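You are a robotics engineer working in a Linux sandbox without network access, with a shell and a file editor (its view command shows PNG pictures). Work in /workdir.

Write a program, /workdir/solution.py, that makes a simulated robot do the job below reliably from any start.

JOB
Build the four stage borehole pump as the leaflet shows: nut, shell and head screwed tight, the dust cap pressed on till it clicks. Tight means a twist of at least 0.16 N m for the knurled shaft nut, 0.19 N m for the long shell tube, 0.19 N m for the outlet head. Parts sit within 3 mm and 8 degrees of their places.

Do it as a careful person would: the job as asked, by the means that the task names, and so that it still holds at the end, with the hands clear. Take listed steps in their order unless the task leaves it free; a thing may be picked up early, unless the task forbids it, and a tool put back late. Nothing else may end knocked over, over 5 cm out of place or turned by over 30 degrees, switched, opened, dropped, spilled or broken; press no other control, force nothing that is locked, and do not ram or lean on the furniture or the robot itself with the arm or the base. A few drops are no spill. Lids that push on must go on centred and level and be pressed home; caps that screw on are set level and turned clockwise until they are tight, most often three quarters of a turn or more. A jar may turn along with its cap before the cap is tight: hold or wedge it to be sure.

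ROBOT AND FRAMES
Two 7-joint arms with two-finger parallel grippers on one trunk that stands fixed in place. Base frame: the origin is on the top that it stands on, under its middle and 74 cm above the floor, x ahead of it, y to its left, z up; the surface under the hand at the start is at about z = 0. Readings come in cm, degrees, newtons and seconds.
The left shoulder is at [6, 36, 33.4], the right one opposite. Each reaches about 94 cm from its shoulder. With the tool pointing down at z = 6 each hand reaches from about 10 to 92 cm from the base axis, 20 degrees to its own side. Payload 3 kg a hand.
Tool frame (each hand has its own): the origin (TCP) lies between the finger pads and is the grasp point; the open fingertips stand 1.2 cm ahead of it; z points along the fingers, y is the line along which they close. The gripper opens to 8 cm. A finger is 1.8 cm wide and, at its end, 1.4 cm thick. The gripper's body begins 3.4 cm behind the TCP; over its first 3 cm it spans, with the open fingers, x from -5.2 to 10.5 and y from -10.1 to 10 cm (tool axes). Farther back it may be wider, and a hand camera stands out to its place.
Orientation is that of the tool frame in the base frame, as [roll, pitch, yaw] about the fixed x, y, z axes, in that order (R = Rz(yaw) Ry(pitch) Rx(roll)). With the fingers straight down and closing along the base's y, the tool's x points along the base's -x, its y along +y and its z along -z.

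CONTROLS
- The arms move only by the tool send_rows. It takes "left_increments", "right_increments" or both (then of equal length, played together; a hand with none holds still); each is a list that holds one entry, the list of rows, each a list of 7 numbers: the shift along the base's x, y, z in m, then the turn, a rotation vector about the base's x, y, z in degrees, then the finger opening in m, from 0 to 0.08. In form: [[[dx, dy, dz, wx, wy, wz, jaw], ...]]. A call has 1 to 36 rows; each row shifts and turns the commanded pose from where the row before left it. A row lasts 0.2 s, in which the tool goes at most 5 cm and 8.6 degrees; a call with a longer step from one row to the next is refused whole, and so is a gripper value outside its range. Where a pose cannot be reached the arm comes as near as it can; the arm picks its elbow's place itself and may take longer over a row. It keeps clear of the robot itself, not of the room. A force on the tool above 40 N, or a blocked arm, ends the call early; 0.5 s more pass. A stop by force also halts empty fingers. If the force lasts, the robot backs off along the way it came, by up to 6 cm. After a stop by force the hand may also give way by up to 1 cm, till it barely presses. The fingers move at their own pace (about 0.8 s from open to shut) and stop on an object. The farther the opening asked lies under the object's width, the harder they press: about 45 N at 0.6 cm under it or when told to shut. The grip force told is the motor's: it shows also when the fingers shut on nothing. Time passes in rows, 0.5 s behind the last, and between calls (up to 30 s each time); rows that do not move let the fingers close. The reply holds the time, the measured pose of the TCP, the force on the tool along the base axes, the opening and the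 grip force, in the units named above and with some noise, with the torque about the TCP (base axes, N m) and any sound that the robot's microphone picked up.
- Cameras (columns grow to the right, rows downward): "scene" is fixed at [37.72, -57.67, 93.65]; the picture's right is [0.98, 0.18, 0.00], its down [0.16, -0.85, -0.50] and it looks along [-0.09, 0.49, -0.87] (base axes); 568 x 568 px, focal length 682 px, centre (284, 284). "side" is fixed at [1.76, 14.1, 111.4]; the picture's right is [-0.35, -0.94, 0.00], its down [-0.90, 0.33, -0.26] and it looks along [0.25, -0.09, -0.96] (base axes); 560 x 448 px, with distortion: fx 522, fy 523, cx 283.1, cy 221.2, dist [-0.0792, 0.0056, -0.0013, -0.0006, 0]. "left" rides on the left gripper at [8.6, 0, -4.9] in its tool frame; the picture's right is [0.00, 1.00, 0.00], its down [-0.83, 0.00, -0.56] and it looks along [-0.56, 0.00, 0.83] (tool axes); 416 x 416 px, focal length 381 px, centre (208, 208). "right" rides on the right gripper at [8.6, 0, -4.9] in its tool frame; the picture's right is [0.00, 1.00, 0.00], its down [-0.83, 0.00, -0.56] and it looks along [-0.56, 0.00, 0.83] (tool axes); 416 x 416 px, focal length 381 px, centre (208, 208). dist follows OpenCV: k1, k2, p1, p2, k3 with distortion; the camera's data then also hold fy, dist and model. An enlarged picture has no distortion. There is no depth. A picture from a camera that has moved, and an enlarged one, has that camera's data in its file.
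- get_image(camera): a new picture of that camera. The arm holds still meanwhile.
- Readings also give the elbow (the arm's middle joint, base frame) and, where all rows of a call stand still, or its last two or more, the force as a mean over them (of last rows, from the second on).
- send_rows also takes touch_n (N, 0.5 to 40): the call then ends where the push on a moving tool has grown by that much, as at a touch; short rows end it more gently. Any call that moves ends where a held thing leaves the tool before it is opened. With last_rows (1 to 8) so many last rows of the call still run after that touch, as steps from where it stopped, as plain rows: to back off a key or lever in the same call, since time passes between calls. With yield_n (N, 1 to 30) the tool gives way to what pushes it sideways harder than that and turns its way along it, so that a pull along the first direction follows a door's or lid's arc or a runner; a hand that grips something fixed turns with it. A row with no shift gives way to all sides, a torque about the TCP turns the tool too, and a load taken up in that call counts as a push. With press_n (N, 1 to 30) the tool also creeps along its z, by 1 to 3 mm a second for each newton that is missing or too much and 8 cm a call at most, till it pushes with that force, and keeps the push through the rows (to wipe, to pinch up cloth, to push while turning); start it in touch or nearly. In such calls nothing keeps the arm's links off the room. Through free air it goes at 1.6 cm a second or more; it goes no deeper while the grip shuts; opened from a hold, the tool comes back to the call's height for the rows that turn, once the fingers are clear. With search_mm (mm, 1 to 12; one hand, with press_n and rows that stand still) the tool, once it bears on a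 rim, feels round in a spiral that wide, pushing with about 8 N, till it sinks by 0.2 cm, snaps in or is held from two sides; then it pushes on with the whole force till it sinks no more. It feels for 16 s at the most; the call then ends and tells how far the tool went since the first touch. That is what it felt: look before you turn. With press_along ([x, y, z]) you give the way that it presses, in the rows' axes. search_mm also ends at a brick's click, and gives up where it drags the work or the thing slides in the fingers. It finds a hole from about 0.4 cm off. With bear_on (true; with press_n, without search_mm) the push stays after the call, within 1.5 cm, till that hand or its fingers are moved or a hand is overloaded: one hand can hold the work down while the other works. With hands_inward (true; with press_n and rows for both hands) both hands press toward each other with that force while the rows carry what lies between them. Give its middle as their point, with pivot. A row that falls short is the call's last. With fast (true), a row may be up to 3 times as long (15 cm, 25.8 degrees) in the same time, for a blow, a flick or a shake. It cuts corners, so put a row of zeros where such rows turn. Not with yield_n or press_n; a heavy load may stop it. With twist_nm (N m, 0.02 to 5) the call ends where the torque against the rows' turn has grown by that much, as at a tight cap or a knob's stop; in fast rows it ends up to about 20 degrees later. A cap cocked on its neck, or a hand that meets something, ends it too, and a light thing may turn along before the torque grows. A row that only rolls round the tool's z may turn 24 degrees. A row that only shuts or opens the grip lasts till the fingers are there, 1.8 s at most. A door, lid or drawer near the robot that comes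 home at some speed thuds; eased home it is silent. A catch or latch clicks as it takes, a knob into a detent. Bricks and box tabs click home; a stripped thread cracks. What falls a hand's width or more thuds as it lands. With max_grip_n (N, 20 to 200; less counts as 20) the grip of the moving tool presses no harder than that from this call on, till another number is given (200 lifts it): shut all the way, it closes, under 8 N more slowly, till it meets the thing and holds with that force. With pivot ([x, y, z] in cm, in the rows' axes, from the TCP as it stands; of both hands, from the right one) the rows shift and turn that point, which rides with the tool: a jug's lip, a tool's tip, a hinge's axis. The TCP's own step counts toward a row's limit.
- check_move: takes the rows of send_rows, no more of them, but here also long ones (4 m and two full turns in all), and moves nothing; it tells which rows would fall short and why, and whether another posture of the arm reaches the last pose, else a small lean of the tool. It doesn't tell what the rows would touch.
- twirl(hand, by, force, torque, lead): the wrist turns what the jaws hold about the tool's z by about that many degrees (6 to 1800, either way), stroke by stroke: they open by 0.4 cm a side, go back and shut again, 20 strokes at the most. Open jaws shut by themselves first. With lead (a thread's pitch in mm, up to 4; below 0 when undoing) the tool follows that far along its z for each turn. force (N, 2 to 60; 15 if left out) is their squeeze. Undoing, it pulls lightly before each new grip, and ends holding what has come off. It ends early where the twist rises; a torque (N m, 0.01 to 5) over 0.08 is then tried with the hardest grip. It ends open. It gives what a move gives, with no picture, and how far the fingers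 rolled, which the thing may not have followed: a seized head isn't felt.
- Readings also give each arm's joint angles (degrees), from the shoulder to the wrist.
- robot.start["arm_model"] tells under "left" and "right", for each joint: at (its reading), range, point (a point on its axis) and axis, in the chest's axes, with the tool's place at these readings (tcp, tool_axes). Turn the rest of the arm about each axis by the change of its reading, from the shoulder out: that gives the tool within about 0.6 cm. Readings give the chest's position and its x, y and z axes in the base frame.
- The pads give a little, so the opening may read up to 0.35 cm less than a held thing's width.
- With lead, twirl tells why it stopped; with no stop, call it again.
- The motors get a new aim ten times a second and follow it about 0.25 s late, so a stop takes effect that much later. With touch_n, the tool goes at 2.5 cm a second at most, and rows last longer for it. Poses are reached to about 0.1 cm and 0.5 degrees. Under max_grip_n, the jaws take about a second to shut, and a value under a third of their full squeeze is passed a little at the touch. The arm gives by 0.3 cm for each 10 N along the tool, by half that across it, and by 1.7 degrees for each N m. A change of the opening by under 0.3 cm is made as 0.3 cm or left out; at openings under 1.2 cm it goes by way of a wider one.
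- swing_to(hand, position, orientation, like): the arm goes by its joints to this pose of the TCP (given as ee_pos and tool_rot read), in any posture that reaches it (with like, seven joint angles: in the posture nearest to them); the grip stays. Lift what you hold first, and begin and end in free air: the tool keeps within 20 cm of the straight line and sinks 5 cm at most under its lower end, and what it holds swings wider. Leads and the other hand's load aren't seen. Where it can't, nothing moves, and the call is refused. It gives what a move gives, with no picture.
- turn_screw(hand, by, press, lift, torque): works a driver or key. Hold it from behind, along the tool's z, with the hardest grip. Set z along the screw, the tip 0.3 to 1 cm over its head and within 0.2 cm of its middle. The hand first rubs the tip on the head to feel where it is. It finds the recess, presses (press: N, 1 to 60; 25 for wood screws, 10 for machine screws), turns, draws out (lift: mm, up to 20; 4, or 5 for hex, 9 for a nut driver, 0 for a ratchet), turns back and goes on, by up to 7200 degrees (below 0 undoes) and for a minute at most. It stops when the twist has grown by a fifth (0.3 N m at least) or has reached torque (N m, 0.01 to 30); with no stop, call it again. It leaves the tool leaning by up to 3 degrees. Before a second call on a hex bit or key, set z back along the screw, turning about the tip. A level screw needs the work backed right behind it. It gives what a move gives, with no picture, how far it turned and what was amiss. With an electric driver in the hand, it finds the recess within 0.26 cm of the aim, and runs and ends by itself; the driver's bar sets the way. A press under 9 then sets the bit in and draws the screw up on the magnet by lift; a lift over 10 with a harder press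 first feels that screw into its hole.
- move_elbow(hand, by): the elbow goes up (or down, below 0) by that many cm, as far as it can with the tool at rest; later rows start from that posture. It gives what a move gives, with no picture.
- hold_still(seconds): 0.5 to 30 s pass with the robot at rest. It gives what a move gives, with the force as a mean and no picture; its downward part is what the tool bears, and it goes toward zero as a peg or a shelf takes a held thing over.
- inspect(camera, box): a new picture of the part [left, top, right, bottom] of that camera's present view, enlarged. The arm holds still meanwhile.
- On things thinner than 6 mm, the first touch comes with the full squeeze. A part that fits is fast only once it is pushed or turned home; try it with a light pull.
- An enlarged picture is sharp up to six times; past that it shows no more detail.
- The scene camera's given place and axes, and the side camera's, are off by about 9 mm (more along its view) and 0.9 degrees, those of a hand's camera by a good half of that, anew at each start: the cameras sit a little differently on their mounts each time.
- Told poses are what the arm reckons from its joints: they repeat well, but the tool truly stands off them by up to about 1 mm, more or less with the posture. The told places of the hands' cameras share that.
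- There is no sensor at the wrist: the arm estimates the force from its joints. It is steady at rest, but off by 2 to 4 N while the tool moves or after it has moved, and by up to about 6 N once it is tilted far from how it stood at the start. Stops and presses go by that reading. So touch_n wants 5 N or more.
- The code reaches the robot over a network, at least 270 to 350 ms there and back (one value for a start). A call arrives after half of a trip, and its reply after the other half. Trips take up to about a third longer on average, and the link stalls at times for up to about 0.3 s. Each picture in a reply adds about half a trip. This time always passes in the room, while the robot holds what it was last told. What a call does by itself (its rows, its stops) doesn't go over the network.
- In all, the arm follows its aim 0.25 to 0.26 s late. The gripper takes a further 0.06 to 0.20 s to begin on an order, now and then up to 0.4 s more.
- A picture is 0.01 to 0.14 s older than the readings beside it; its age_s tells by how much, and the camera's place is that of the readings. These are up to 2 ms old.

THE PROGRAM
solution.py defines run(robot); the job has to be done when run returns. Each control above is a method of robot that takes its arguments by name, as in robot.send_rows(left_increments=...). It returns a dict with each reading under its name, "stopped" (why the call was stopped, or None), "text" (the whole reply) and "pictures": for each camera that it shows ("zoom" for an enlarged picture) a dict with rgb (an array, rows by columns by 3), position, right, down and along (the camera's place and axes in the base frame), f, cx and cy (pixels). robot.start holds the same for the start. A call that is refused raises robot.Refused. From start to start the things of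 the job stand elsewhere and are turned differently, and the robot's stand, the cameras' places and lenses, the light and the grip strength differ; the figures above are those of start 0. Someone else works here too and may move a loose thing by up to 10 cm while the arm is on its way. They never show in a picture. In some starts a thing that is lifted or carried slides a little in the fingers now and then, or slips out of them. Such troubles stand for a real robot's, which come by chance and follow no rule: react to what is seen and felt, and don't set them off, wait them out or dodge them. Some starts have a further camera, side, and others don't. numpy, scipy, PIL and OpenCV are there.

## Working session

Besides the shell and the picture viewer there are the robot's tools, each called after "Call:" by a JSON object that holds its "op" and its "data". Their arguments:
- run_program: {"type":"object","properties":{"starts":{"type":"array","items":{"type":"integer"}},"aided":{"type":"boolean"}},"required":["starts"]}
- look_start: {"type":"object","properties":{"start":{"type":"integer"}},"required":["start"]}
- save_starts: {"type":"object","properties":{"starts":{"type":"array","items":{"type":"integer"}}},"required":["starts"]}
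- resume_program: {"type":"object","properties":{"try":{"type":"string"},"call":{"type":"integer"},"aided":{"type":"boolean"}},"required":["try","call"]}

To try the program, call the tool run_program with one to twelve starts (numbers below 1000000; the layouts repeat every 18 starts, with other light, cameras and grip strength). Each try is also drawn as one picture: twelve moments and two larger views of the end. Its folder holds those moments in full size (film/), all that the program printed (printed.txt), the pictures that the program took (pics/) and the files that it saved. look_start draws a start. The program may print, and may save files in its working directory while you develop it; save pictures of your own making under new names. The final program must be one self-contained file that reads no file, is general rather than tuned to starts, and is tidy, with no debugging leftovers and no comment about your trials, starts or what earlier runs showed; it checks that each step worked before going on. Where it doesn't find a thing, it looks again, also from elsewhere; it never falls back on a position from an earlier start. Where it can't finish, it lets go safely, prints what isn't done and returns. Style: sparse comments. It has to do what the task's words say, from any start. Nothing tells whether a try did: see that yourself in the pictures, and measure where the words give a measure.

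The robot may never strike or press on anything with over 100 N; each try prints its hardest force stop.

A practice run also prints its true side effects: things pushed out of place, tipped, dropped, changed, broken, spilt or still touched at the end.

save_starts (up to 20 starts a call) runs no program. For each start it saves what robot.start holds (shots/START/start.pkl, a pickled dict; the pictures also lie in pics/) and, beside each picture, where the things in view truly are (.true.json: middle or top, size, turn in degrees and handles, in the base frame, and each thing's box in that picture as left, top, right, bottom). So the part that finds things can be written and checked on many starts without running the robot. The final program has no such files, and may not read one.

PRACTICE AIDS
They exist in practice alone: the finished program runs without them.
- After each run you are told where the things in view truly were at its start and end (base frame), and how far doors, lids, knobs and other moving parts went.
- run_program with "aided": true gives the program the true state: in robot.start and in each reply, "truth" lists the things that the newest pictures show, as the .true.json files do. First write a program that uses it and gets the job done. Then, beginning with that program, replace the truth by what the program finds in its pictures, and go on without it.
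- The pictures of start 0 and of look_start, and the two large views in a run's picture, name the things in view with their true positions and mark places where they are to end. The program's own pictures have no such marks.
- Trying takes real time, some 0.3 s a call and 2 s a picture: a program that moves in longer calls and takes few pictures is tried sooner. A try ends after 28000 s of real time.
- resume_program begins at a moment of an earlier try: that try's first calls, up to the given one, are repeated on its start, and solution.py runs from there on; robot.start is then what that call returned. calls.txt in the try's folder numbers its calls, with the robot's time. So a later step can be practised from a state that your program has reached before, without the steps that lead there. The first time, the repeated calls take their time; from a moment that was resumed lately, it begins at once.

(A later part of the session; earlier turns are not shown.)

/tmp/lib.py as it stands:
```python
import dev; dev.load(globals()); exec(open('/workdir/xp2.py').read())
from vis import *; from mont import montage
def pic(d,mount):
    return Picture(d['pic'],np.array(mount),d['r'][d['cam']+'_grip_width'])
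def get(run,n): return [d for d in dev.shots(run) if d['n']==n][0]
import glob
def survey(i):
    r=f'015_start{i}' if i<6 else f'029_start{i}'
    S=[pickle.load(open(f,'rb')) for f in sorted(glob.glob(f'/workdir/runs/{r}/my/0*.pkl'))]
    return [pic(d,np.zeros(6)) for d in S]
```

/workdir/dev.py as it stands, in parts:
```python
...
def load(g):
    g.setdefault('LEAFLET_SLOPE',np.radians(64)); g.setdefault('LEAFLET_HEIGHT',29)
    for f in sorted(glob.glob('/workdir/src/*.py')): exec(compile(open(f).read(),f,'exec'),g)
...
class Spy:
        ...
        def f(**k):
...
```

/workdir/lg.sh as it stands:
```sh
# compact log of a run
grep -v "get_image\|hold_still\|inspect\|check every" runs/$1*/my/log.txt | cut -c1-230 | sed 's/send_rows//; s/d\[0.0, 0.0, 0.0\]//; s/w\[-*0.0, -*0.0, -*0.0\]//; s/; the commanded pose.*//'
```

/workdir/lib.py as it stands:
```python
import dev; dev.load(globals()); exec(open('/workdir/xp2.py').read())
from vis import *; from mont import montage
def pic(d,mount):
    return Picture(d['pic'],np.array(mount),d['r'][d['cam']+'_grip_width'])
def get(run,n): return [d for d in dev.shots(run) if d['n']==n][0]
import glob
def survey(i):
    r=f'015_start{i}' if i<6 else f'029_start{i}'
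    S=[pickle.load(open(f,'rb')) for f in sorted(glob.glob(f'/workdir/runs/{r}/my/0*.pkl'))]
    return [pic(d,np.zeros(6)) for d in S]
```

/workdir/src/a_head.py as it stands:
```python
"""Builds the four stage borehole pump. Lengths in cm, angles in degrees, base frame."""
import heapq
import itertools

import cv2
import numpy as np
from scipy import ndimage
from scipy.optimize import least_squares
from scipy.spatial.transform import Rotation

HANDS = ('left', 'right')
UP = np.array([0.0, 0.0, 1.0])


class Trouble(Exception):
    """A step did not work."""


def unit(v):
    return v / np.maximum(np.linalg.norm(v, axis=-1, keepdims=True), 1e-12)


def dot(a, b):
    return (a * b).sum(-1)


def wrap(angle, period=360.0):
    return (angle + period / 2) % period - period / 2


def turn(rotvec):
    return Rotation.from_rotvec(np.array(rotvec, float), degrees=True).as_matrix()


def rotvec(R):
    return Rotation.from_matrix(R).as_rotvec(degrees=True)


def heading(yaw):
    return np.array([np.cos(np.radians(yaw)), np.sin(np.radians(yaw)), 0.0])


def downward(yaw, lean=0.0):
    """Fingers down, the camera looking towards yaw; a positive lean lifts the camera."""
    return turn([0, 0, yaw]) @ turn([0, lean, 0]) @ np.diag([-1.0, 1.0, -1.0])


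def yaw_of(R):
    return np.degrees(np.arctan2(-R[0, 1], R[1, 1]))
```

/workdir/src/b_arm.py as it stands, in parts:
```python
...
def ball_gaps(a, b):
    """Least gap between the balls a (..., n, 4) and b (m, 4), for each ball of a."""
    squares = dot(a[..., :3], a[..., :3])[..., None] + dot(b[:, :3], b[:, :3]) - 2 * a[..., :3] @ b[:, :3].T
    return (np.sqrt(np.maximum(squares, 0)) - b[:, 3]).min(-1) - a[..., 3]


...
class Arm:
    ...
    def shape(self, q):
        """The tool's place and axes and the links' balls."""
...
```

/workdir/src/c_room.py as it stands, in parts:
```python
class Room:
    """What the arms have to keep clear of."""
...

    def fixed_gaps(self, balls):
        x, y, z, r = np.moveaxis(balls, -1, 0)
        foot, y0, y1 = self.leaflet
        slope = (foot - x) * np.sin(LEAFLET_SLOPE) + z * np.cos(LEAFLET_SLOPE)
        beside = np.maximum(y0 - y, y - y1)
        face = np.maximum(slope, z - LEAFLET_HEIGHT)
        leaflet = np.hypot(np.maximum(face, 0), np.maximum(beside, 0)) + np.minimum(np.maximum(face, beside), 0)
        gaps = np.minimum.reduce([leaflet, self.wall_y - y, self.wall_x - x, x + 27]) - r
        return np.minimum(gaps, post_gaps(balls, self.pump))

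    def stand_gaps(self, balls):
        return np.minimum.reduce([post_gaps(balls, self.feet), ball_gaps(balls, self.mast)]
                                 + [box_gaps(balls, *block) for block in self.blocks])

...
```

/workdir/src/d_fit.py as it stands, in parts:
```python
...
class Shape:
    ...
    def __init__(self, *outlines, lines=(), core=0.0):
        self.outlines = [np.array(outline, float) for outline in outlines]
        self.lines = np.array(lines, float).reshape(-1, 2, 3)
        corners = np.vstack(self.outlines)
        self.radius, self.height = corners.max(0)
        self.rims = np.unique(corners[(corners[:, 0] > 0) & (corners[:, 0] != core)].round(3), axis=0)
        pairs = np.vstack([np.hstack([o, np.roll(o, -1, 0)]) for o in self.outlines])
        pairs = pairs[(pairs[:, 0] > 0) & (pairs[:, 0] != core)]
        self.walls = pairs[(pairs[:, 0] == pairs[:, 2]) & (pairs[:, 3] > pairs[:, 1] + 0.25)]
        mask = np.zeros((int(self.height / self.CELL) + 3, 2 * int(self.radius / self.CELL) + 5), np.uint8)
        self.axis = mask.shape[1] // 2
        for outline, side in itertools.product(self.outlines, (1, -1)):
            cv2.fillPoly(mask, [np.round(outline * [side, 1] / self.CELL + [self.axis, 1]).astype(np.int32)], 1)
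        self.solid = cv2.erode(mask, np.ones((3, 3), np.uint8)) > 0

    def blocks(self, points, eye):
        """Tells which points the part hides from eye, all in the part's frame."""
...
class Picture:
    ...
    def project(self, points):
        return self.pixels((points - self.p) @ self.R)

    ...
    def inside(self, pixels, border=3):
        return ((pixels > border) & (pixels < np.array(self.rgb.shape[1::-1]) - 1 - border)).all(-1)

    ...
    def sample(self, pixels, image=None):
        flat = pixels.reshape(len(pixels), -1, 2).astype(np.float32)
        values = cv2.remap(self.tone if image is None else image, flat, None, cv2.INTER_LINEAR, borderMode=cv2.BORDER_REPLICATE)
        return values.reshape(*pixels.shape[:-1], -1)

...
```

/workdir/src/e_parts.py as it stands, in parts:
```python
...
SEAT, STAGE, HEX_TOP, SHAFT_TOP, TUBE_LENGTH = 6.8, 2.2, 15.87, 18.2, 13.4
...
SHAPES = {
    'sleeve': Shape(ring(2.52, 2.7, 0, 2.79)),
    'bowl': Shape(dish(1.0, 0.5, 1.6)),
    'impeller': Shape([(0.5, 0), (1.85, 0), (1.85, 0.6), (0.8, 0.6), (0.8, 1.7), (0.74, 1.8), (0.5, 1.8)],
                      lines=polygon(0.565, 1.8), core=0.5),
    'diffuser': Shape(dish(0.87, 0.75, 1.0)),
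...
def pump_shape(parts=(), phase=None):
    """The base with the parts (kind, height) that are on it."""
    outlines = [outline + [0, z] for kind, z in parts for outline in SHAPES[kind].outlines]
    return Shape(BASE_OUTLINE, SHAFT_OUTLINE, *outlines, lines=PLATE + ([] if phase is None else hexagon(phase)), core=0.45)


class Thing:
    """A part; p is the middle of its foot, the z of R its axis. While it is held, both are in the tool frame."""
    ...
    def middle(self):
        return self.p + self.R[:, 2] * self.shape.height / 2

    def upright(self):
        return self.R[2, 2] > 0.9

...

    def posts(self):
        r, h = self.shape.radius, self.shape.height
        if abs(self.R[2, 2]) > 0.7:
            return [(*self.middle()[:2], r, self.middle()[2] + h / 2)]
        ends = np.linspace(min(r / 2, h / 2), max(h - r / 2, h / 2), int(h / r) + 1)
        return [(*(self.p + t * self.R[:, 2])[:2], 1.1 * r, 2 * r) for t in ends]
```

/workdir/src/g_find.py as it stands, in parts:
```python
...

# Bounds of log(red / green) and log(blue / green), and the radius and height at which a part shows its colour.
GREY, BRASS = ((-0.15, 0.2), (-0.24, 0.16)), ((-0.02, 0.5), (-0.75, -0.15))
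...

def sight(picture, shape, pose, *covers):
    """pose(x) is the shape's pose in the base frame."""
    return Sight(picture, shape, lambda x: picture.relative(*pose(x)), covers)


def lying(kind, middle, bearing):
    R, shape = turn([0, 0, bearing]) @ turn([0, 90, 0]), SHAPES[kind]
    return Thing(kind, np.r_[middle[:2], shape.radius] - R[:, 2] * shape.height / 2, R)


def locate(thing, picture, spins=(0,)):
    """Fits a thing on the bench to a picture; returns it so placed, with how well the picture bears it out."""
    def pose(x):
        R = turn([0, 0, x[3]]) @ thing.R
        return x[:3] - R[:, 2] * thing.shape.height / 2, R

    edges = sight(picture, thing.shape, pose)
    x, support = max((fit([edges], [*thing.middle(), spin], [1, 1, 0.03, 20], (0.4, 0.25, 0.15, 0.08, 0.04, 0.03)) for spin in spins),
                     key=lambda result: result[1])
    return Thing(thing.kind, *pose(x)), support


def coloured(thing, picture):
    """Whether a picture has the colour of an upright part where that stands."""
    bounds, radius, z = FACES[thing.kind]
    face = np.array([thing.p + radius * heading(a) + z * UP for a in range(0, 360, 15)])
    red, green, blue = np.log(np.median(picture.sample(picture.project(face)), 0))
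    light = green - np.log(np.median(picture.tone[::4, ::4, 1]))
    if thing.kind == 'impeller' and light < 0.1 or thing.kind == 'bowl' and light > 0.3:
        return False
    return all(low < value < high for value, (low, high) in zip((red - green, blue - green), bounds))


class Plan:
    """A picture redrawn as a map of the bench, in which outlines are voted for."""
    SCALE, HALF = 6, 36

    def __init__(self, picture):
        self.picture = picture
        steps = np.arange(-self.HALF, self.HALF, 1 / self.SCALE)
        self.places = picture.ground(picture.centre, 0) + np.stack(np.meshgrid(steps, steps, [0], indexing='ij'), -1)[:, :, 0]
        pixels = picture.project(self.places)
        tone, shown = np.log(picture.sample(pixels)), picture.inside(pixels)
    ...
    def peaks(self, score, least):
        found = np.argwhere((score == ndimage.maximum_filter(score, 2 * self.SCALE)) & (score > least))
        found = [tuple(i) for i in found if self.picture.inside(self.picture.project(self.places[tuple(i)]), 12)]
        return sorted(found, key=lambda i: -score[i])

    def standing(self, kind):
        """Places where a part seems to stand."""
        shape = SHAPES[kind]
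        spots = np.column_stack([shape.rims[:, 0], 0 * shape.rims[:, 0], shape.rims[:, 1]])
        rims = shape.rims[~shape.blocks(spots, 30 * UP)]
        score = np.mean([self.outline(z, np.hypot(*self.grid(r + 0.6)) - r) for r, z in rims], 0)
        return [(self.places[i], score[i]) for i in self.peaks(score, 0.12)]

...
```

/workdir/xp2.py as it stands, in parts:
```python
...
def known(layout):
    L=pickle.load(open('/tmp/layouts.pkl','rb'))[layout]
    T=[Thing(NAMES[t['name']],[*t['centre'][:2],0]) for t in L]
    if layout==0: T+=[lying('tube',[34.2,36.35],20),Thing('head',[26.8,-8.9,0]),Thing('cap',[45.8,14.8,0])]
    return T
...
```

```bash
cd /workdir; python3 - <<'E'
s=open('/workdir/src/g_find.py').read()
a=s.index("def locate("); b=s.index("def coloured")
s=s[:a]+'''def locate(thing, picture, spins=(0,)):
    """Fits a thing on the bench to a picture; returns it so placed, with how well the picture bears it out."""
    def pose(x):
        R = turn([0, 0, x[3]]) @ thing.R
        return x[:3] - R[:, 2] * thing.shape.height / 2, R

    edges, reaches = sight(picture, thing.shape, pose), (0.4, 0.25, 0.15, 0.08, 0.04, 0.03)
    middles = [thing.middle() + slide * thing.R[:, 2] for slide in ((0,) if thing.upright() else (-1, 0, 1))]
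    x, support = max((fit([edges], [*middle, spin], [1, 1, 0.03, 20], reaches) for middle in middles for spin in spins),
                     key=lambda result: result[1])
    return Thing(thing.kind, *pose(x)), support


'''+s[b:]
s+='''def find_base(pictures):
    """The place and turn of the pump's square plate, or None."""
    found = []
    for picture in pictures:
        for place, bearing, score in Plan(picture).slabs(11, 11, 0.7, range(-45, 45, 6))[:2]:
            edges = sight(picture, pump_shape(), lambda x: (x[:3], turn([0, 0, x[3]])))
            x, support = fit([edges], [*place, bearing], [1, 1, 0.01, 5], (0.5, 0.35, 0.25, 0.15, 0.08, 0.04))
            red, green, _ = np.median(picture.sample(picture.project(place + [4.5 * heading(a) for a in range(0, 360, 20)])), 0)
            if score > 0.85 and support > 0.3 and red < 0.97 * green:
                found.append((score + support, x))
    return max(found, key=lambda f: f[0])[1] if found else None


def find_things(picture, room, kinds):
    """What a picture shows of these kinds, as (mark, thing)."""
    plan, found = Plan(picture), []
    for kind in kinds:
        guesses = [(Thing(kind, place), score) for place, score in plan.standing(kind)]
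        guesses = [guess for guess in guesses if coloured(guess[0], picture)]
        if kind == 'tube':
            slabs = plan.slabs(TUBE_LENGTH, 5.48, 2.74, range(0, 180, 6))
            guesses += [(lying(kind, place, bearing), score - 0.75) for place, bearing, score in slabs if score > 0.9]
        for guess, score in [guess for guess in guesses if room.shows(picture, guess[0])][:8]:
            thing, support = locate(guess, picture)
            print('cand', kind, thing.middle().round(1), round(score, 2), round(support, 2))
            thing.dev = score, support
            found.append((score + support, thing))
    return found


'''
open('/workdir/src/g_find.py','w').write(s)
s=open('/workdir/src/c_room.py').read()
s=s.replace('''    def fixed_gaps(self, balls):''','''    def settle(self, base):
        """The leaflet leans behind the pump, and the walls lie beyond it."""
        x, y, _ = base
        self.wall_x, self.wall_y, self.leaflet = x + 36, y + 57, (x + 14.5, y - 22, y + 22)
        self.pump = [(x, y, 7.8, 1.2), (x, y, 2.85, 7), (x, y, 0.55, SHAFT_TOP)]

    def shows(self, picture, thing):
        """Whether a thing lies where parts can, with nothing known between it and the camera."""
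        x, y, _ = thing.middle()
        ray = np.linspace(np.r_[thing.middle(), 0], np.r_[picture.p, 0], 40)[:-8]
        pump, self.pump = self.pump, [(px, py, min(radius, 5.5), top) for px, py, radius, top in self.pump]
        gaps = np.minimum.reduce([self.fixed_gaps(ray), self.stand_gaps(ray), ball_gaps(ray, picture.arms) + 1])
        self.pump = pump
        return x > -6 and y > -62 and gaps.min() > 0

    def fixed_gaps(self, balls):''')
open('/workdir/src/c_room.py','w').write(s)
E
cat >> lib.py <<'E'
def survey(i):
    r=f'015_start{i}' if i<6 else f'029_start{i}'
    S=[pickle.load(open(f,'rb')) for f in sorted(glob.glob(f'/workdir/runs/{r}/my/0*.pkl'))]
    st=pickle.load(open(f'/workdir/runs/{r}/my/start.pkl','rb')); arms={h:Arm(st,h) for h in HANDS}
    P=[pic(d,np.zeros(6)) for d in S]
    for p,d in zip(P,S): p.arms=np.vstack([arms[h].shape(np.array(d['r'][h+'_joint angles']))[2] for h in HANDS])
    return P,Room(arms)
E
cp lib.py /tmp/lib.py
cat > /tmp/det.py <<'E'
exec(open('/tmp/lib.py').read())
import time,sys,io,contextlib
for i in map(int,sys.argv[1:]):
    P,room=survey(i); t0=time.time()
    x=find_base(P); room.settle(x[:3]); t1=time.time()
    with contextlib.redirect_stdout(io.StringIO()):
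        F=[(k,m,t.kind,t.middle(),t.upright(),t.dev) for k,p in enumerate(P) for m,t in find_things(p,room,SHAPES)]
    pickle.dump((x,F),open(f'/tmp/det{i}.pkl','wb')); print(i,x.round(1),len(F),round(t1-t0),round(time.time()-t1))
E
(python3 - 0 2 4 6 8 10 12 < /tmp/det.py & python3 - 1 3 5 7 9 11 13 < /tmp/det.py; wait)
```

```text
1 [38.1 -5.7  0.  -0.4] 294 6 31
3 [38.3 -6.7 -0.   0.4] 354 6 30
5 [38.5 13.9 -0.  -0.9] 345 7 29
7 [37.7 14.3 -0.  -0.2] 326 7 28
9 [38.6  4.   0.  -0.6] 339 6 29
11 [38.7 -6.  -0.   0.7] 318 7 29
13 [38.2 -6.4 -0.   0.4] 345 6 30
0 [38.2  4.7  0.   0.5] 340 6 31
2 [38.9 -1.9  0.   0.2] 350 7 31
4 [37.8 -1.2 -0.   0. ] 362 7 31
6 [38.4 -6.2  0.   0.5] 321 6 28
8 [38.4  4.  -0.   0.1] 348 6 31
10 [38.5  4.3  0.  -0.2] 315 7 30
12 [38.4  9.5 -0.   0.4] 383 6 32
numpy/_core/fromnumeric.py:3860: RuntimeWarning: Mean of empty slice.
  return _methods._mean(a, axis=axis, dtype=dtype,
numpy/_core/_methods.py:144: RuntimeWarning: invalid value encountered in scalar divide
  ret = ret.dtype.type(ret / rcount)
numpy/_core/fromnumeric.py:3860: RuntimeWarning: Mean of empty slice.
  return _methods._mean(a, axis=axis, dtype=dtype,
numpy/_core/_methods.py:144: RuntimeWarning: invalid value encountered in scalar divide
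  ret = ret.dtype.type(ret / rcount)
```

```bash
cd /workdir; cat > /tmp/t.py <<'E'
exec(open('/tmp/lib.py').read())
for k,shape in SHAPES.items():
    spots = np.column_stack([shape.rims[:, 0], 0 * shape.rims[:, 0], shape.rims[:, 1]])
    print(k,shape.rims[~shape.blocks(spots, 30 * UP)].tolist())
from collections import defaultdict
T=defaultdict(list);Fa=defaultdict(list)
for i in range(14):
    x,F=pickle.load(open(f'/tmp/det{i}.pkl','rb')); K=known(i)
    for t in K:
        m=[f for f in F if f[2]==t.kind and np.linalg.norm((f[3]-t.middle())[:2])<1.5]
        T[t.kind].append(max([(f[1],*f[5]) for f in m],default=(0,0,0)))
        if not m or T[t.kind][-1][0]<.6: print('weak',i,t.kind,t.p,np.round(T[t.kind][-1],2))
    for f in F:
        if f[2] in('tube','head','cap'): continue
        d=[(np.linalg.norm((f[3]-t.middle())[:2]),t.kind) for t in K]
        if not any(a<1.5 and b==f[2] for a,b in d): Fa[f[2]].append((round(f[1],2),*np.round(f[5],2).tolist(),i,f[0],f[3][:2].round().tolist(),min(d)[1] if min(d)[0]<3 else ''))
for k in T:
    print(k,np.percentile(T[k],[0,10,50],axis=0).round(2).tolist())
    for f in sorted(Fa[k],reverse=True)[:4]: print('     ',*f)
for k in('tube','head','cap'):
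  for i in range(14):
    x,F=pickle.load(open(f'/tmp/det{i}.pkl','rb')); F=sorted([f for f in F if f[2]==k],key=lambda f:-f[1])
    o=[f for f in F if np.linalg.norm(f[3]-F[0][3])>3]
    print(k,i,[(np.round(f[5],2).tolist(),f[3].round(1).tolist()) for f in F[:1]+o[:1]])
E
python3 - < /tmp/t.py
```

```text
sleeve [[2.52, 0.0], [2.52, 2.79], [2.7, 2.79]]
bowl [[1.0, 0.0], [1.0, 0.5], [2.1, 0.5], [2.1, 1.53], [2.2, 1.6], [2.46, 1.6]]
impeller [[0.74, 1.8], [0.8, 1.7], [1.85, 0.6]]
diffuser [[0.87, 0.0], [0.87, 0.75], [2.1, 0.75], [2.1, 0.93], [2.2, 1.0], [2.46, 1.0]]
bearing [[0.56, 0.0], [0.56, 1.4], [1.1, 1.4], [2.35, 0.2], [2.35, 0.51]]
nut [[0.44, 0.0], [0.44, 1.2], [1.23, 1.2]]
tube [[2.53, 0.0], [2.53, 13.4], [2.74, 13.4]]
head [[0.88, 0.0], [0.88, 1.4], [1.35, 1.4], [1.35, 4.1], [1.46, 4.2], [2.1, 4.2], [2.74, 1.36]]
valve []
cap [[1.85, 2.07]]
weak 0 valve [ 32.7 -17.5   0. ] [0 0 0]
weak 0 tube [27.9  34.06  2.74] [0 0 0]
weak 1 valve [ 18.4 -23.1   0. ] [0 0 0]
weak 2 valve [25.7 -6.4  0. ] [0 0 0]
weak 3 valve [ 38.4 -26.2   0. ] [0 0 0]
weak 4 valve [ 19.4 -26.1   0. ] [0 0 0]
weak 5 valve [ 44.2 -24.6   0. ] [0 0 0]
weak 6 valve [ 47.3 -29.8   0. ] [0 0 0]
weak 7 valve [12.1  2.1  0. ] [0 0 0]
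weak 8 valve [48.9 -9.1  0. ] [0 0 0]
weak 9 valve [49.9 -5.6  0. ] [0 0 0]
weak 10 valve [47.7  5.3  0. ] [0 0 0]
weak 11 valve [ 55.3 -33.9   0. ] [0 0 0]
weak 12 valve [ 23.6 -20.8   0. ] [0 0 0]
weak 13 valve [ 11.4 -11.5   0. ] [0 0 0]
sleeve [[1.19, 0.64, 0.54], [1.2, 0.65, 0.55], [1.35, 0.7, 0.63]]
      1.26 0.79 0.47 12 7 [23.0, 46.0] diffuser
      1.26 0.77 0.49 9 6 [40.0, 39.0] bowl
      1.26 0.75 0.51 12 4 [14.0, -4.0] bowl
      1.26 0.75 0.51 6 5 [48.0, 23.0] bowl
bowl [[0.98, 0.44, 0.37], [1.2, 0.64, 0.5], [1.31, 0.74, 0.57]]
      0.93 0.5 0.43 13 0 [37.0, -20.0] sleeve
      0.91 0.5 0.41 4 3 [24.0, -15.0] sleeve
      0.89 0.54 0.35 0 7 [25.0, 21.0] sleeve
      0.84 0.45 0.39 8 4 [26.0, 7.0] sleeve
impeller [[0.91, 0.33, 0.45], [1.0, 0.5, 0.5], [1.11, 0.54, 0.58]]
      1.14 0.63 0.51 9 5 [47.0, 8.0] diffuser
      0.98 0.5 0.49 4 2 [27.0, -45.0] bearing
      0.91 0.53 0.38 5 6 [45.0, 28.0] bowl
      0.91 0.52 0.4 8 6 [43.0, 26.0] nut
diffuser [[0.98, 0.56, 0.42], [1.13, 0.61, 0.46], [1.19, 0.66, 0.52]]
      1.24 0.78 0.46 3 4 [11.0, 15.0] bowl
      1.17 0.69 0.48 3 4 [28.0, 9.0] bowl
      1.04 0.64 0.4 3 4 [31.0, 21.0] bowl
      0.64 0.32 0.32 4 4 [37.0, 24.0] diffuser
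bearing [[1.1, 0.4, 0.54], [1.11, 0.52, 0.61], [1.24, 0.57, 0.65]]
      0.92 0.45 0.47 3 0 [35.0, -16.0] 
      0.88 0.46 0.41 9 4 [19.0, -5.0] 
      0.84 0.42 0.42 0 0 [41.0, -8.0] nut
      0.83 0.41 0.42 13 0 [48.0, -28.0] 
valve [[0.0, 0.0, 0.0], [0.0, 0.0, 0.0], [0.0, 0.0, 0.0]]
nut [[1.2, 0.51, 0.63], [1.22, 0.53, 0.65], [1.26, 0.6, 0.71]]
      1.15 0.6 0.54 6 2 [16.0, -44.0] impeller
      1.11 0.61 0.5 4 3 [12.0, -12.0] impeller
      1.11 0.61 0.49 10 1 [36.0, -36.0] impeller
      1.09 0.59 0.51 1 2 [19.0, -35.0] impeller
tube [[0.0, 0.0, 0.0], [0.0, 0.0, 0.0], [0.0, 0.0, 0.0]]
head [[1.13, 0.44, 0.69], [1.13, 0.44, 0.69], [1.13, 0.44, 0.69]]
cap [[1.41, 0.74, 0.67], [1.41, 0.74, 0.67], [1.41, 0.74, 0.67]]
tube 0 [([0.3, 0.45], [25.3, 19.4, 6.7]), ([0.38, 0.3], [2.7, -21.8, 6.7])]
tube 1 [([0.43, 0.55], [43.8, 29.6, 2.7]), ([0.19, 0.49], [32.3, 7.7, 6.7])]
tube 2 [([0.39, 0.45], [10.9, -19.1, 6.7]), ([0.44, 0.31], [44.9, 17.0, 6.7])]
tube 3 [([0.23, 0.58], [25.9, -30.1, 6.7]), ([0.45, 0.34], [27.8, -15.4, 6.7])]
tube 4 [([0.29, 0.36], [49.4, 38.4, 6.7]), ([0.28, 0.32], [38.6, 25.2, 6.7])]
tube 5 [([0.19, 0.41], [37.2, -8.1, 2.7]), ([0.31, 0.27], [24.1, 39.2, 6.7])]
tube 6 [([0.42, 0.24], [19.0, 24.3, 6.7]), ([0.24, 0.39], [48.6, 21.2, 6.7])]
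tube 7 [([0.27, 0.44], [33.1, 24.0, 6.7]), ([0.24, 0.45], [29.6, 31.8, 6.7])]
tube 8 [([0.29, 0.39], [50.1, 8.4, 6.7]), ([0.26, 0.37], [20.5, -14.3, 6.7])]
tube 9 [([0.23, 0.44], [40.1, 38.1, 6.7]), ([0.32, 0.29], [26.4, 47.3, 6.7])]
tube 10 [([0.42, 0.53], [45.8, 24.8, 2.7]), ([0.22, 0.29], [28.2, 41.8, 6.7])]
tube 11 [([0.3, 0.36], [36.6, 34.0, 6.7]), ([0.29, 0.26], [34.4, 13.0, 6.7])]
tube 12 [([0.43, 0.4], [22.6, 45.9, 6.7]), ([0.42, 0.36], [13.6, -4.4, 6.7])]
tube 13 [([0.42, 0.5], [37.4, -20.2, 6.7]), ([0.29, 0.46], [29.0, -25.5, 6.7])]
head 0 [([0.44, 0.69], [26.5, -8.8, 2.1]), ([0.39, 0.24], [40.2, -8.0, 2.1])]
head 1 [([0.5, 0.6], [28.8, -19.4, 2.1]), ([0.39, 0.35], [19.7, -13.8, 2.1])]
head 2 [([0.53, 0.52], [23.7, -20.6, 2.1]), ([0.35, 0.31], [45.8, 16.1, 2.1])]
head 3 [([0.57, 0.64], [35.0, -15.9, 2.1]), ([0.34, 0.3], [24.9, -15.1, 2.1])]
head 4 [([0.6, 0.58], [33.5, -12.3, 2.1]), ([0.37, 0.31], [23.9, -14.2, 2.1])]
head 5 [([0.52, 0.7], [48.2, 2.3, 2.1]), ([0.43, 0.26], [20.3, 18.5, 2.1])]
head 6 [([0.6, 0.62], [42.6, -21.4, 2.1]), ([0.35, 0.32], [18.2, -16.9, 2.1])]
head 7 [([0.52, 0.66], [14.4, -7.1, 2.1]), ([0.45, 0.3], [28.8, 32.8, 2.1])]
head 8 [([0.55, 0.56], [31.2, -14.7, 2.1]), ([0.37, 0.27], [18.1, 2.5, 2.1])]
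head 9 [([0.66, 0.64], [18.5, -4.6, 2.1]), ([0.4, 0.23], [40.0, 14.2, 2.1])]
head 10 [([0.57, 0.71], [47.3, -23.6, 2.1]), ([0.41, 0.31], [25.9, 16.8, 2.1])]
head 11 [([0.5, 0.54], [35.4, -28.2, 2.1]), ([0.48, 0.31], [21.9, 10.7, 2.1])]
head 12 [([0.41, 0.59], [33.5, 0.6, 2.1]), ([0.33, 0.33], [32.0, 20.5, 2.1])]
head 13 [([0.56, 0.68], [47.9, -27.3, 2.1]), ([0.42, 0.35], [37.4, -20.1, 2.1])]
cap 0 [([0.74, 0.67], [45.1, 14.6, 1.0])]
cap 1 [([0.7, 0.71], [44.2, 13.7, 1.0])]
cap 2 [([0.81, 0.81], [11.4, 5.4, 1.0])]
cap 3 [([0.75, 0.8], [40.7, 7.6, 1.0])]
cap 4 [([0.8, 0.66], [31.3, 24.5, 1.0])]
cap 5 [([0.79, 0.86], [23.6, 5.8, 1.0])]
cap 6 [([0.81, 0.79], [28.4, 7.4, 1.0])]
cap 7 [([0.81, 0.85], [37.1, 43.4, 1.0])]
cap 8 [([0.73, 0.81], [20.5, 37.6, 1.0])]
cap 9 [([0.79, 0.79], [19.2, 18.5, 1.0])]
cap 10 [([0.78, 0.76], [31.8, 32.4, 1.0])]
cap 11 [([0.78, 0.66], [24.7, 33.1, 1.0])]
cap 12 [([0.78, 0.76], [45.1, 25.4, 1.0])]
cap 13 [([0.79, 0.78], [18.8, -6.0, 1.0])]
```

```bash
cd /workdir; sed -i 's|np.zeros((int(self.height / self.CELL) + 3,|np.zeros((int(self.height / self.CELL) + 5,|' src/d_fit.py; cat > /tmp/t.py <<'E'
exec(open('/tmp/lib.py').read())
D={}
for i in range(14):
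    P,room=survey(i); x,F=pickle.load(open(f'/tmp/det{i}.pkl','rb')); room.settle(x[:3])
    K=known(i)[:16]
    for k in('head','cap'): K.append(Thing(k,max([f for f in F if f[2]==k],key=lambda f:f[1])[3]*[1,1,0]))
    for t in K:
        for p in P:
            if not p.inside(p.project(t.middle()),30) or not room.shows(p,t): continue
            u,s=locate(t,p)
            if s<.4: continue
            _,r,z=FACES[t.kind]
            if t.kind=='sleeve': r,z=1,1.4
            ring=lambda r,z:np.median(p.sample(p.project(np.array([u.p+r*heading(a)+z*UP for a in range(0,360,15)]))),0)
            c=ring(r,z); w=np.median(p.tone[::4,::4].reshape(-1,3),0); o=ring(t.shape.radius+.4,.3)
            cool=lambda c:np.log(c[2]/c[0]*w[0]/w[2])
            D.setdefault(t.kind,[]).append([s,*(c[[0,2]]-c[1])/(c[1]+w[1]),np.log(c[1]/w[1]),cool(c),cool(o)])
for k,v in D.items():
    v=np.array(v); print(k,len(v)); print(np.percentile(v,[0,5,95,100],axis=0).round(2))
E
python3 - < /tmp/t.py
```

```text
sleeve 23
[[ 0.5   0.05 -0.13 -0.46 -0.05 -0.01]
 [ 0.52  0.06 -0.12 -0.45 -0.03 -0.01]
 [ 0.7   0.1  -0.07 -0.04  0.05  0.13]
 [ 0.75  0.11 -0.07 -0.03  0.06  0.13]]
bowl 111
[[ 0.4  -0.02 -0.02 -1.37  0.36 -0.03]
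 [ 0.46 -0.02 -0.01 -1.29  0.38 -0.01]
 [ 0.65  0.01  0.03 -0.16  0.48  0.16]
 [ 0.75  0.01  0.03  0.14  0.49  0.22]]
impeller 90
[[ 0.4  -0.02 -0.1   0.25  0.22 -0.05]
 [ 0.43 -0.01 -0.08  0.37  0.26 -0.04]
 [ 0.65  0.03 -0.    0.61  0.4   0.04]
 [ 0.73  0.04 -0.    0.66  0.44  0.06]]
diffuser 94
[[ 0.41 -0.22  0.07 -0.57  0.59 -0.04]
 [ 0.44 -0.2   0.11 -0.39  0.79  0.01]
 [ 0.59 -0.1   0.3   0.33  1.44  0.21]
 [ 0.64 -0.07  0.3   0.39  1.47  0.33]]
bearing 22
[[ 0.43  0.02 -0.21 -0.45 -0.32 -0.04]
 [ 0.55  0.05 -0.21 -0.38 -0.32 -0.03]
 [ 0.71  0.16 -0.13  0.56  0.06  0.02]
 [ 0.71  0.18 -0.12  0.58  0.13  0.04]]
valve 22
[[ 0.54 -0.31 -0.24  0.12  0.45 -0.01]
 [ 0.57 -0.31 -0.24  0.14  0.46 -0.01]
 [ 0.71 -0.15 -0.1   0.44  0.68  0.11]
 [ 0.72 -0.12 -0.07  0.55  0.68  0.13]]
nut 17
[[ 0.55 -0.02 -0.03 -0.5   0.31 -0.03]
 [ 0.61 -0.01 -0.03 -0.31  0.33  0.  ]
 [ 0.82  0.02  0.01  0.68  0.44  0.12]
 [ 0.88  0.02  0.02  0.83  0.46  0.17]]
head 19
[[ 0.51  0.01 -0.2  -0.05 -0.28 -0.08]
 [ 0.52  0.02 -0.19 -0.04 -0.28 -0.07]
 [ 0.7   0.16 -0.12  0.54  0.15  0.03]
 [ 0.71  0.16 -0.1   0.56  0.2   0.04]]
cap 28
[[ 0.43  0.19 -0.04 -1.06 -0.93 -0.43]
 [ 0.6   0.29 -0.03 -0.92 -0.9  -0.4 ]
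 [ 0.83  0.8   0.02  0.21 -0.04 -0.02]
 [ 0.86  0.83  0.03  0.29  0.09 -0.02]]
```

```bash
cd /workdir; python3 - <<'E'
s=open('/workdir/src/g_find.py').read()
a=s.index("# Bounds of log"); b=s.index("def sight")
s=s[:a]+'''# Bounds of red and of blue against green, and the radius and height at which a part shows its colour.
GREY, BRASS = ((-0.055, 0.08), (-0.14, 0.055)), ((0.0, 0.3), (-0.3, -0.06))
FACES = {'sleeve': (BRASS, 1.0, 1.4), 'bowl': (GREY, 1.6, 0.5), 'impeller': (GREY, 1.35, 0.6), 'nut': (GREY, 0.85, 1.2),
         'tube': (GREY, 2.63, TUBE_LENGTH), 'bearing': (BRASS, 1.7, 0.5), 'head': (BRASS, 1.8, 4.2),
         'diffuser': (((-1, -0.045), (0.05, 1)), 1.6, 0.75), 'valve': (((-1, -0.07), (-1, -0.03)), 0.3, 4.19),
         'cap': (((0.12, 2), (-0.07, 0.1)), 1.0, 2.07)}
NEEDED = dict.fromkeys(SHAPES, 1) | {'bowl': 4, 'impeller': 4, 'diffuser': 4}


'''+s[b:]
a=s.index("def coloured"); b=s.index("class Plan")
s=s[:a]+'''def coloured(thing, picture):
    """Whether a picture has the colour of an upright part where that stands, and the bench round it."""
    def colour(radius, z):
        return np.median(picture.sample(picture.project(thing.p + [radius * heading(a) + z * UP for a in range(0, 360, 15)])), 0)

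    def like_bench(rgb):
        return np.log(rgb[2] / rgb[0] * bench[0] / bench[2]) < 0.22

    bounds, radius, z = FACES[thing.kind]
    face, bench = colour(radius, z), np.median(picture.tone[::4, ::4], (0, 1))
    if thing.kind == 'sleeve':
        return like_bench(face)
    if thing.kind in ('nut', 'impeller') and not like_bench(colour(thing.shape.radius + 0.35, z)):
        return False
    if thing.kind == 'impeller' and face[1] < 1.1 * bench[1] or thing.kind == 'bowl' and face[1] > 1.35 * bench[1]:
        return False
    return all(low < value < high for value, (low, high) in zip((face[::2] - face[1]) / (face[1] + bench[1]), bounds))


'''+s[b:]
s=s.replace("self.peaks(score, 0.12)","self.peaks(score, 0.25)")
a=s.index("def find_things")
s=s[:a]+'''def find_things(picture, room, kinds):
    """What a picture shows of these kinds, as (mark, thing)."""
    plan, guesses = Plan(picture), []
    for kind in kinds:
        standing = [(Thing(kind, place), score - 0.15 * (kind == 'tube')) for place, score in plan.standing(kind)]
        guesses += [guess for guess in standing if coloured(guess[0], picture)]
        if kind == 'tube':
            slabs = plan.slabs(TUBE_LENGTH, 5.48, 2.74, range(0, 180, 6))
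            guesses += [(lying(kind, place, bearing), score - 0.6) for place, bearing, score in slabs]
    fits = [(score, *locate(guess, picture)) for guess, score in guesses if score > 0.3 and room.shows(picture, guess)]
    return [(score + support, thing) for score, thing, support in fits if score + support > 0.8]


def sort_out(found, needed):
    """The things that explain the sightings best, one to a place and no more of a kind than are needed."""
    places = []
    for mark, thing in sorted(found, key=lambda f: -f[0]):
        place = next((place for place in places if next(iter(place.values()))[1].overlaps(thing)), None)
        if place is None:
            places.append(place := {})
        place.setdefault(thing.kind, (mark, thing))
    slots = [kind for kind, count in needed.items() for _ in range(count)]
    marks = np.array([[place[kind][0] - 0.5 if kind in place else 0 for kind in slots] for place in places]).reshape(-1, len(slots))
    return [places[i][slots[j]][1] for i, j in zip(*linear_sum_assignment(-marks)) if marks[i, j] > 0]


'''
open('/workdir/src/g_find.py','w').write(s)
s=open('/workdir/src/a_head.py').read()
s=s.replace("import least_squares","import linear_sum_assignment")
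open('/workdir/src/a_head.py','w').write(s)
s=open('/workdir/src/e_parts.py').read()
s=s.replace('''    def posts(self):''','''    def overlaps(self, other):
        return any(np.hypot(x - u, y - v) < 0.6 * (r + s) for x, y, r, _ in self.posts() for u, v, s, _ in other.posts())

    def posts(self):''')
open('/workdir/src/e_parts.py','w').write(s)
E
grep -n least_squares src/*.py; cat > /tmp/det.py <<'E'
exec(open('/tmp/lib.py').read())
import time,sys,io,contextlib
for i in map(int,sys.argv[1:]):
    P,room=survey(i); x,_=pickle.load(open(f'/tmp/det{i}.pkl','rb')); room.settle(x[:3]); t1=time.time()
    F=[f for p in P for f in find_things(p,room,SHAPES)]
    T=sort_out(F,NEEDED); K=known(i)[:16]
    miss=[(t.kind,t.p) for t in K if not any(u.kind==t.kind and np.linalg.norm(u.p-t.p)<1.5 for u in T)]
    mk={id(t):m for m,t in F}
    rest=sorted([(round(m,2),t.kind,t.middle().round().tolist(),any(t.overlaps(u) for u in T)) for m,t in F if not any(u.kind==t.kind and t.overlaps(u) for u in T)],reverse=True)
    print(i,len(T),round(time.time()-t1),'miss',miss,'weakest',min((round(mk[id(t)],2),t.kind) for t in T),[(round(mk[id(t)],2),t.middle().round(1).tolist(),round(t.bearing())) for t in T if t.kind=='tube'],'\n    rest',[(float(a),*b) for a,*b in rest if not b[2]][:2],[(float(a),*b) for a,*b in rest if b[2]][:2])
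    pickle.dump([(t.kind,t.p,t.R) for t in T],open(f'/tmp/things{i}.pkl','wb'))
E
(python3 - 0 2 4 6 8 10 12 < /tmp/det.py > /tmp/o1 & python3 - 1 3 5 7 9 11 13 < /tmp/det.py > /tmp/o2; wait); cat /tmp/o1 /tmp/o2 | sed 's/np.float64//g'
```

```text
0 19 21 miss [] weakest ((1.12), 'impeller') [((1.33), [33.5, 36.2, 2.7], 20)] 
    rest [(0.96, 'nut', [42.0, 8.0, 1.0], False)] [(0.89, 'bowl', [25.0, 21.0, 1.0], True), (0.84, 'sleeve', [26.0, -9.0, 1.0], True)]
2 19 22 miss [] weakest ((0.98), 'bowl') [((1.38), [39.1, 28.5, 2.7], 58)] 
    rest [] [(0.82, 'impeller', [24.0, -21.0, 1.0], True)]
4 19 19 miss [] weakest ((0.93), 'tube') [((0.93), [41.9, 10.6, 2.7], 131)] 
    rest [(0.83, 'tube', [60.0, -36.0, 3.0], False)] [(0.98, 'impeller', [27.0, -45.0, 1.0], True), (0.92, 'nut', [28.0, -45.0, 1.0], True)]
6 19 20 miss [] weakest ((1.06), 'impeller') [((1.36), [17.6, 3.8, 2.7], 94)] 
    rest [(0.9, 'nut', [43.0, -11.0, 1.0], False)] [(0.9, 'sleeve', [43.0, -22.0, 1.0], True), (0.83, 'sleeve', [18.0, -17.0, 1.0], True)]
8 19 22 miss [] weakest ((0.97), 'tube') [((0.97), [6.4, 21.8, 2.7], -2)] 
    rest [(1.01, 'nut', [43.0, 8.0, 1.0], False)] [(0.88, 'sleeve', [32.0, -15.0, 1.0], True), (0.84, 'bowl', [26.0, 7.0, 1.0], True)]
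10 19 23 miss [] weakest ((1.0), 'bowl') [((1.11), [45.8, 24.8, 2.7], 109)] 
    rest [(0.98, 'nut', [44.0, 9.0, 1.0], False)] [(0.89, 'sleeve', [14.0, -14.0, 1.0], True), (0.88, 'sleeve', [47.0, -24.0, 1.0], True)]
12 19 23 miss [] weakest ((1.0), 'head') [((1.48), [25.9, 32.6, 2.7], 175)] 
    rest [(1.09, 'nut', [43.0, 14.0, 1.0], False), (0.82, 'nut', [34.0, 14.0, 1.0], False)] [(0.97, 'impeller', [31.0, 21.0, 1.0], True), (0.86, 'tube', [50.0, 53.0, 3.0], True)]
1 19 22 miss [] weakest ((1.08), 'impeller') [((1.12), [43.8, 29.6, 2.7], 75)] 
    rest [(0.86, 'nut', [43.0, -10.0, 1.0], False)] [(0.89, 'sleeve', [28.0, -20.0, 1.0], True), (0.8, 'tube', [14.0, 15.0, 3.0], True)]
3 19 22 miss [] weakest ((0.98), 'impeller') [((1.46), [52.2, 22.8, 2.7], 82)] 
    rest [(1.0, 'nut', [43.0, -11.0, 1.0], False)] [(0.97, 'sleeve', [35.0, -16.0, 1.0], True), (0.96, 'nut', [24.0, -5.0, 1.0], True)]
5 19 20 miss [] weakest ((0.91), 'impeller') [((1.51), [36.7, 44.7, 2.7], 161)] 
    rest [(0.83, 'nut', [43.0, 9.0, 1.0], False)] [(0.88, 'sleeve', [48.0, 3.0, 1.0], True), (0.81, 'sleeve', [47.0, 3.0, 1.0], True)]
7 19 21 miss [] weakest ((0.99), 'tube') [((0.99), [44.4, 28.2, 2.7], 29)] 
    rest [(1.02, 'nut', [42.0, 19.0, 1.0], False), (0.89, 'nut', [42.0, 10.0, 1.0], False)] [(0.92, 'nut', [15.0, -7.0, 1.0], True), (0.85, 'bearing', [28.0, -4.0, 1.0], True)]
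9 19 23 miss [] weakest ((0.97), 'impeller') [((0.98), [48.1, 16.8, 2.7], 78)] 
    rest [] [(0.92, 'nut', [19.0, -5.0, 1.0], True), (0.88, 'bearing', [19.0, -5.0, 1.0], True)]
11 19 23 miss [] weakest ((0.93), 'impeller') [((1.2), [37.2, 7.3, 2.7], 14)] 
    rest [] [(0.96, 'sleeve', [35.0, -28.0, 1.0], True), (0.88, 'nut', [48.0, 3.0, 1.0], True)]
13 19 23 miss [] weakest ((1.01), 'impeller') [((1.31), [40.0, 31.8, 2.7], 143)] 
    rest [(1.0, 'nut', [43.0, -11.0, 1.0], False), (0.99, 'tube', [14.0, 15.0, 3.0], False)] [(1.03, 'sleeve', [28.0, -14.0, 1.0], True), (0.98, 'tube', [35.0, 14.0, 3.0], True)]
```

```bash
cd /workdir; grep -h "^measured\|^lowered\|^in hand" runs/02[012]*/my/log.txt | cut -c1-110 | head -60; sh lg.sh 022 | grep -A2 "twirl" | cut -c1-200 | head -30; sh lg.sh 033 | sed -n 1,200p | grep -B1 -A3 "twirl\|^reached" | cut -c1-200 | head -40
```

```text
in hand sleeve [ 0.05 -0.02 -0.18 -0.03 -0.53 -0.  ] 0.79
lowered sleeve seat 3.0 low 6.6 at 6.62 False
measured sleeve [-0.01 -0.    0.04  0.01  0.01 -0.11 -2.48 -0.51 -4.44] 0.6
in hand bowl [-0.1  -0.04 -0.06 -0.1   0.31 -0.06] 0.71
lowered bowl seat 6.8 low 7.5 at 7.49 False
measured bowl [-0.03 -0.01  0.07  0.03  0.01 -0.02 -0.49  0.13  4.87] 0.64
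in hand impeller [ 0.07 -0.03 -0.14  0.06  0.26 -1.49] 0.6
lowered impeller seat 7.3 low 13.5 at 13.47 False
measured impeller [ 0.02  0.    0.05 -0.03 -0.02  0.02 -0.86  0.32 -1.25] 0.59
in hand diffuser [-0.03 -0.03 -0.03  0.01 -0.77 -0.04] 0.71
lowered diffuser seat 8.2 low 8.55 at 8.57 False
measured diffuser [ 0.01  0.02  0.01  0.03  0.03 -0.02  0.18 -0.03  0.01] 0.67
in hand bowl [ 0.01 -0.03 -0.    0.05  0.32 -0.  ] 0.71
lowered bowl seat 9.0 low 9.35 at 9.37 False
measured bowl [ 0.01  0.    0.03  0.04  0.04 -0.02 -0.27 -0.09  0.03] 0.67
in hand impeller [ 0.12 -0.03 -0.13 -0.13  0.91 -0.57] 0.6
lowered impeller seat 9.5 low 13.5 at 15.81 True
measured impeller [ 0.04  0.03  0.02 -0.01 -0.05  0.02 -0.22  0.82 -0.1 ] 0.52
in hand diffuser [-0.01 -0.02 -0.03  0.04 -0.74 -0.04] 0.58
lowered diffuser seat 10.399999999999999 low 10.75 at 10.68 False
measured diffuser [ 0.03  0.03  0.01 -0.01  0.    0.01 -0.18  0.07 -0.01] 0.71
in hand bowl [-0.03 -0.02 -0.15 -0.62  0.38  0.  ] 0.67
lowered bowl seat 11.2 low 11.55 at 11.52 False
measured bowl [ 0.01  0.03  0.01 -0.01 -0.06 -0.01  0.27  0.41 -0.05] 0.64
in hand impeller [ 0.06 -0.03 -0.03 -0.04  0.02  0.61] 0.6
lowered impeller seat 11.7 low 13.4 at 13.46 False
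measured impeller [ 0.02 -0.   -0.01  0.   -0.    0.01 -0.77  0.22  0.47] 0.59
in hand diffuser [-0.03 -0.03 -0.05 -0.07 -0.04 -0.04] 0.68
lowered diffuser seat 12.6 low 13.6 at 13.62 False
measured diffuser [ 0.04  0.02  0.01  0.05 -0.08 -0.01  0.03 -0.25 -0.13] 0.7
in hand bowl [ 0.01 -0.03 -0.17 -0.11 -0.27 -0.  ] 0.64
lowered bowl seat 13.4 low 13.9 at 13.97 False
measured bowl [ 0.03  0.01  0.01  0.02 -0.05 -0.02  0.11  0.04  0.12] 0.71
in hand impeller [ 0.09 -0.03 -0.16  0.03  0.88 -0.  ] 0.56
lowered impeller seat 13.9 low 14.8 at 14.82 False
measured impeller [ 0.04 -0.02 -0.04 -0.03  0.01  0.01 -0.56 -0.03  1.14] 0.61
in hand tube [ 0.02  0.   -0.   -0.31  0.23 -0.  ] 0.74
in hand diffuser [ 0.14 -0.03  0.    0.06 -0.46  0.  ] 0.73
lowered diffuser seat 14.8 low 15.15 at 15.05 False
measured diffuser [ 0.03 -0.   -0.02  0.01 -0.01 -0.02  0.37 -0.04 -0.69] 0.68
in hand bearing [ 0.09 -0.03 -0.01  0.03 -0.92 -0.01] 0.64
lowered bearing seat 15.600000000000001 low 15.95 at 15.93 False
measured bearing [ 0.04 -0.01 -0.04 -0.03  0.   -0.03  0.09  0.08 -0.51] 0.69
in hand nut [-0.05 -0.02 -0.   -0.15  0.86  0.  ] 0.84
  [126] 1038.8 twirl r  {'by': 1080, 'force': 15, 'torque': 0.22, 'lead': 1.25} -> [38.47, 3.98, 18.89] [179.1, -0.3, 129.1] F[0.2, -2.2, -0.7] Tz0.22 w3.82 0.0
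      >> fingers rolled: 1010.0
      >> strokes: 7
--
  [129] 1104.4 twirl r  {'by': 1080, 'force': 15, 'torque': 0.22, 'lead': 1.25} -> [38.49, 3.99, 18.55] [179.4, 0.7, 138.3] F[1.8, -0.9, -2.6] Tz0.13 w3.78 0.2
      >> fingers rolled: 890.0
      >> strokes: 6
--
  [132] 1142.3 twirl r  {'by': 1080, 'force': 15, 'torque': 0.22, 'lead': 1.25} -> [38.49, 3.93, 18.34] [-179.4, 0.2, -90.6] F[0.6, -0.7, -2.8] Tz0.37 w3.58 0.0
      >> fingers rolled: 274.0
      >> strokes: 4
      >> stopped in row 27 (right hand): the force on the tool changed by as much as was asked
reached 6.493190449359975
    TRUE long shell tube [38.5, 4.0, 13.1] -113.0 0 [6.4, 19.8]
  [76] 1319.6 twirl r  {'by': 360, 'force': 20, 'torque': 0.3, 'lead': 1.5} -> [38.49, 3.99, 18.23] [-179.8, 0.7, 159.5] F[1.5, -1.1, -2.0] Tz0.24 w6.94 0.0
      >> fingers rolled: 360.0
      >> strokes: 3
z [-0.05  0.04  6.3 ]
    TRUE long shell tube [38.5, 4.0, 12.9] -114.0 0 [6.2, 19.6]
  [79] 1351.3 twirl r  {'by': 360, 'force': 20, 'torque': 0.3, 'lead': 1.5} -> [38.49, 4.01, 18.01] [-179.7, 0.4, 159.3] F[0.4, -1.1, -1.5] Tz0.4 w6.94 0.1
      >> fingers rolled: 360.0
      >> strokes: 3
z [-0.05  0.06  6.08]
    TRUE long shell tube [38.5, 4.0, 12.8] -114.0 0 [6.1, 19.5]
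  [82] 1390.9 twirl r  {'by': 360, 'force': 20, 'torque': 0.3, 'lead': 1.5} -> [38.49, 3.97, 17.94] [180.0, -0.3, -137.3] F[1.4, -0.6, -0.9] Tz0.23 w6.92 0.0
      >> fingers rolled: 317.0
      >> strokes: 4
      >> stopped: the twist at the wrist rose to the torque asked for
--
      >> stopped in row 5 (right hand): the force on the tool changed by as much as was asked
reached 19.132004512541968
    TRUE outlet head [38.5, 4.0, 21.1] 10.0 0 [19.0, 23.2]
  [118] 1467.7 twirl r  {'by': 360, 'force': 20, 'torque': 0.3, 'lead': 1.5} -> [38.47, 4.02, 22.12] [-179.5, 1.2, 159.5] F[0.1, -1.1, -0.8] Tz0.43 w7.1 0.0
      >> fingers rolled: 360.0
      >> strokes: 3
z [ 0.05  0.04 19.05]
    TRUE outlet head [38.5, 4.0, 20.9] 9.0 0 [18.8, 23.0]
  [121] 1501.1 twirl r  {'by': 360, 'force': 20, 'torque': 0.3, 'lead': 1.5} -> [38.52, 4.01, 22.03] [-178.3, 1.7, 159.1] F[0.6, -1.6, -1.0] Tz0.36 w7.1 0.1
      >> fingers rolled: 360.0
      >> strokes: 3
z [ 0.1   0.03 18.96]
    TRUE outlet head [38.5, 4.0, 20.8] 8.0 0 [18.7, 22.9]
  [124] 1542.7 twirl r  {'by': 360, 'force': 20, 'torque': 0.3, 'lead': 1.5} -> [38.52, 4.0, 21.86] [-178.7, -0.7, -138.0] F[1.2, -1.3, -1.0] Tz0.29 w7.1 0.0
      >> fingers rolled: 315.0
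      >> strokes: 4
      >> stopped: the twist at the wrist rose to the torque asked for
--
      >> stopped in row 19 (left hand): the force on the tool changed by as much as was asked
reached 19.71821074926989
    TRUE check valve [38.5, 3.9, 21.8] -104.0 1 [19.7, 23.9]
  [162] 1602.8  l n1   j2.4  -> [38.54, 3.94, 23.92] [-179.8, -0.7, -20.1] F[-0.5, 1.2, 1.1] Tz0.13 w2.41 0.1
```

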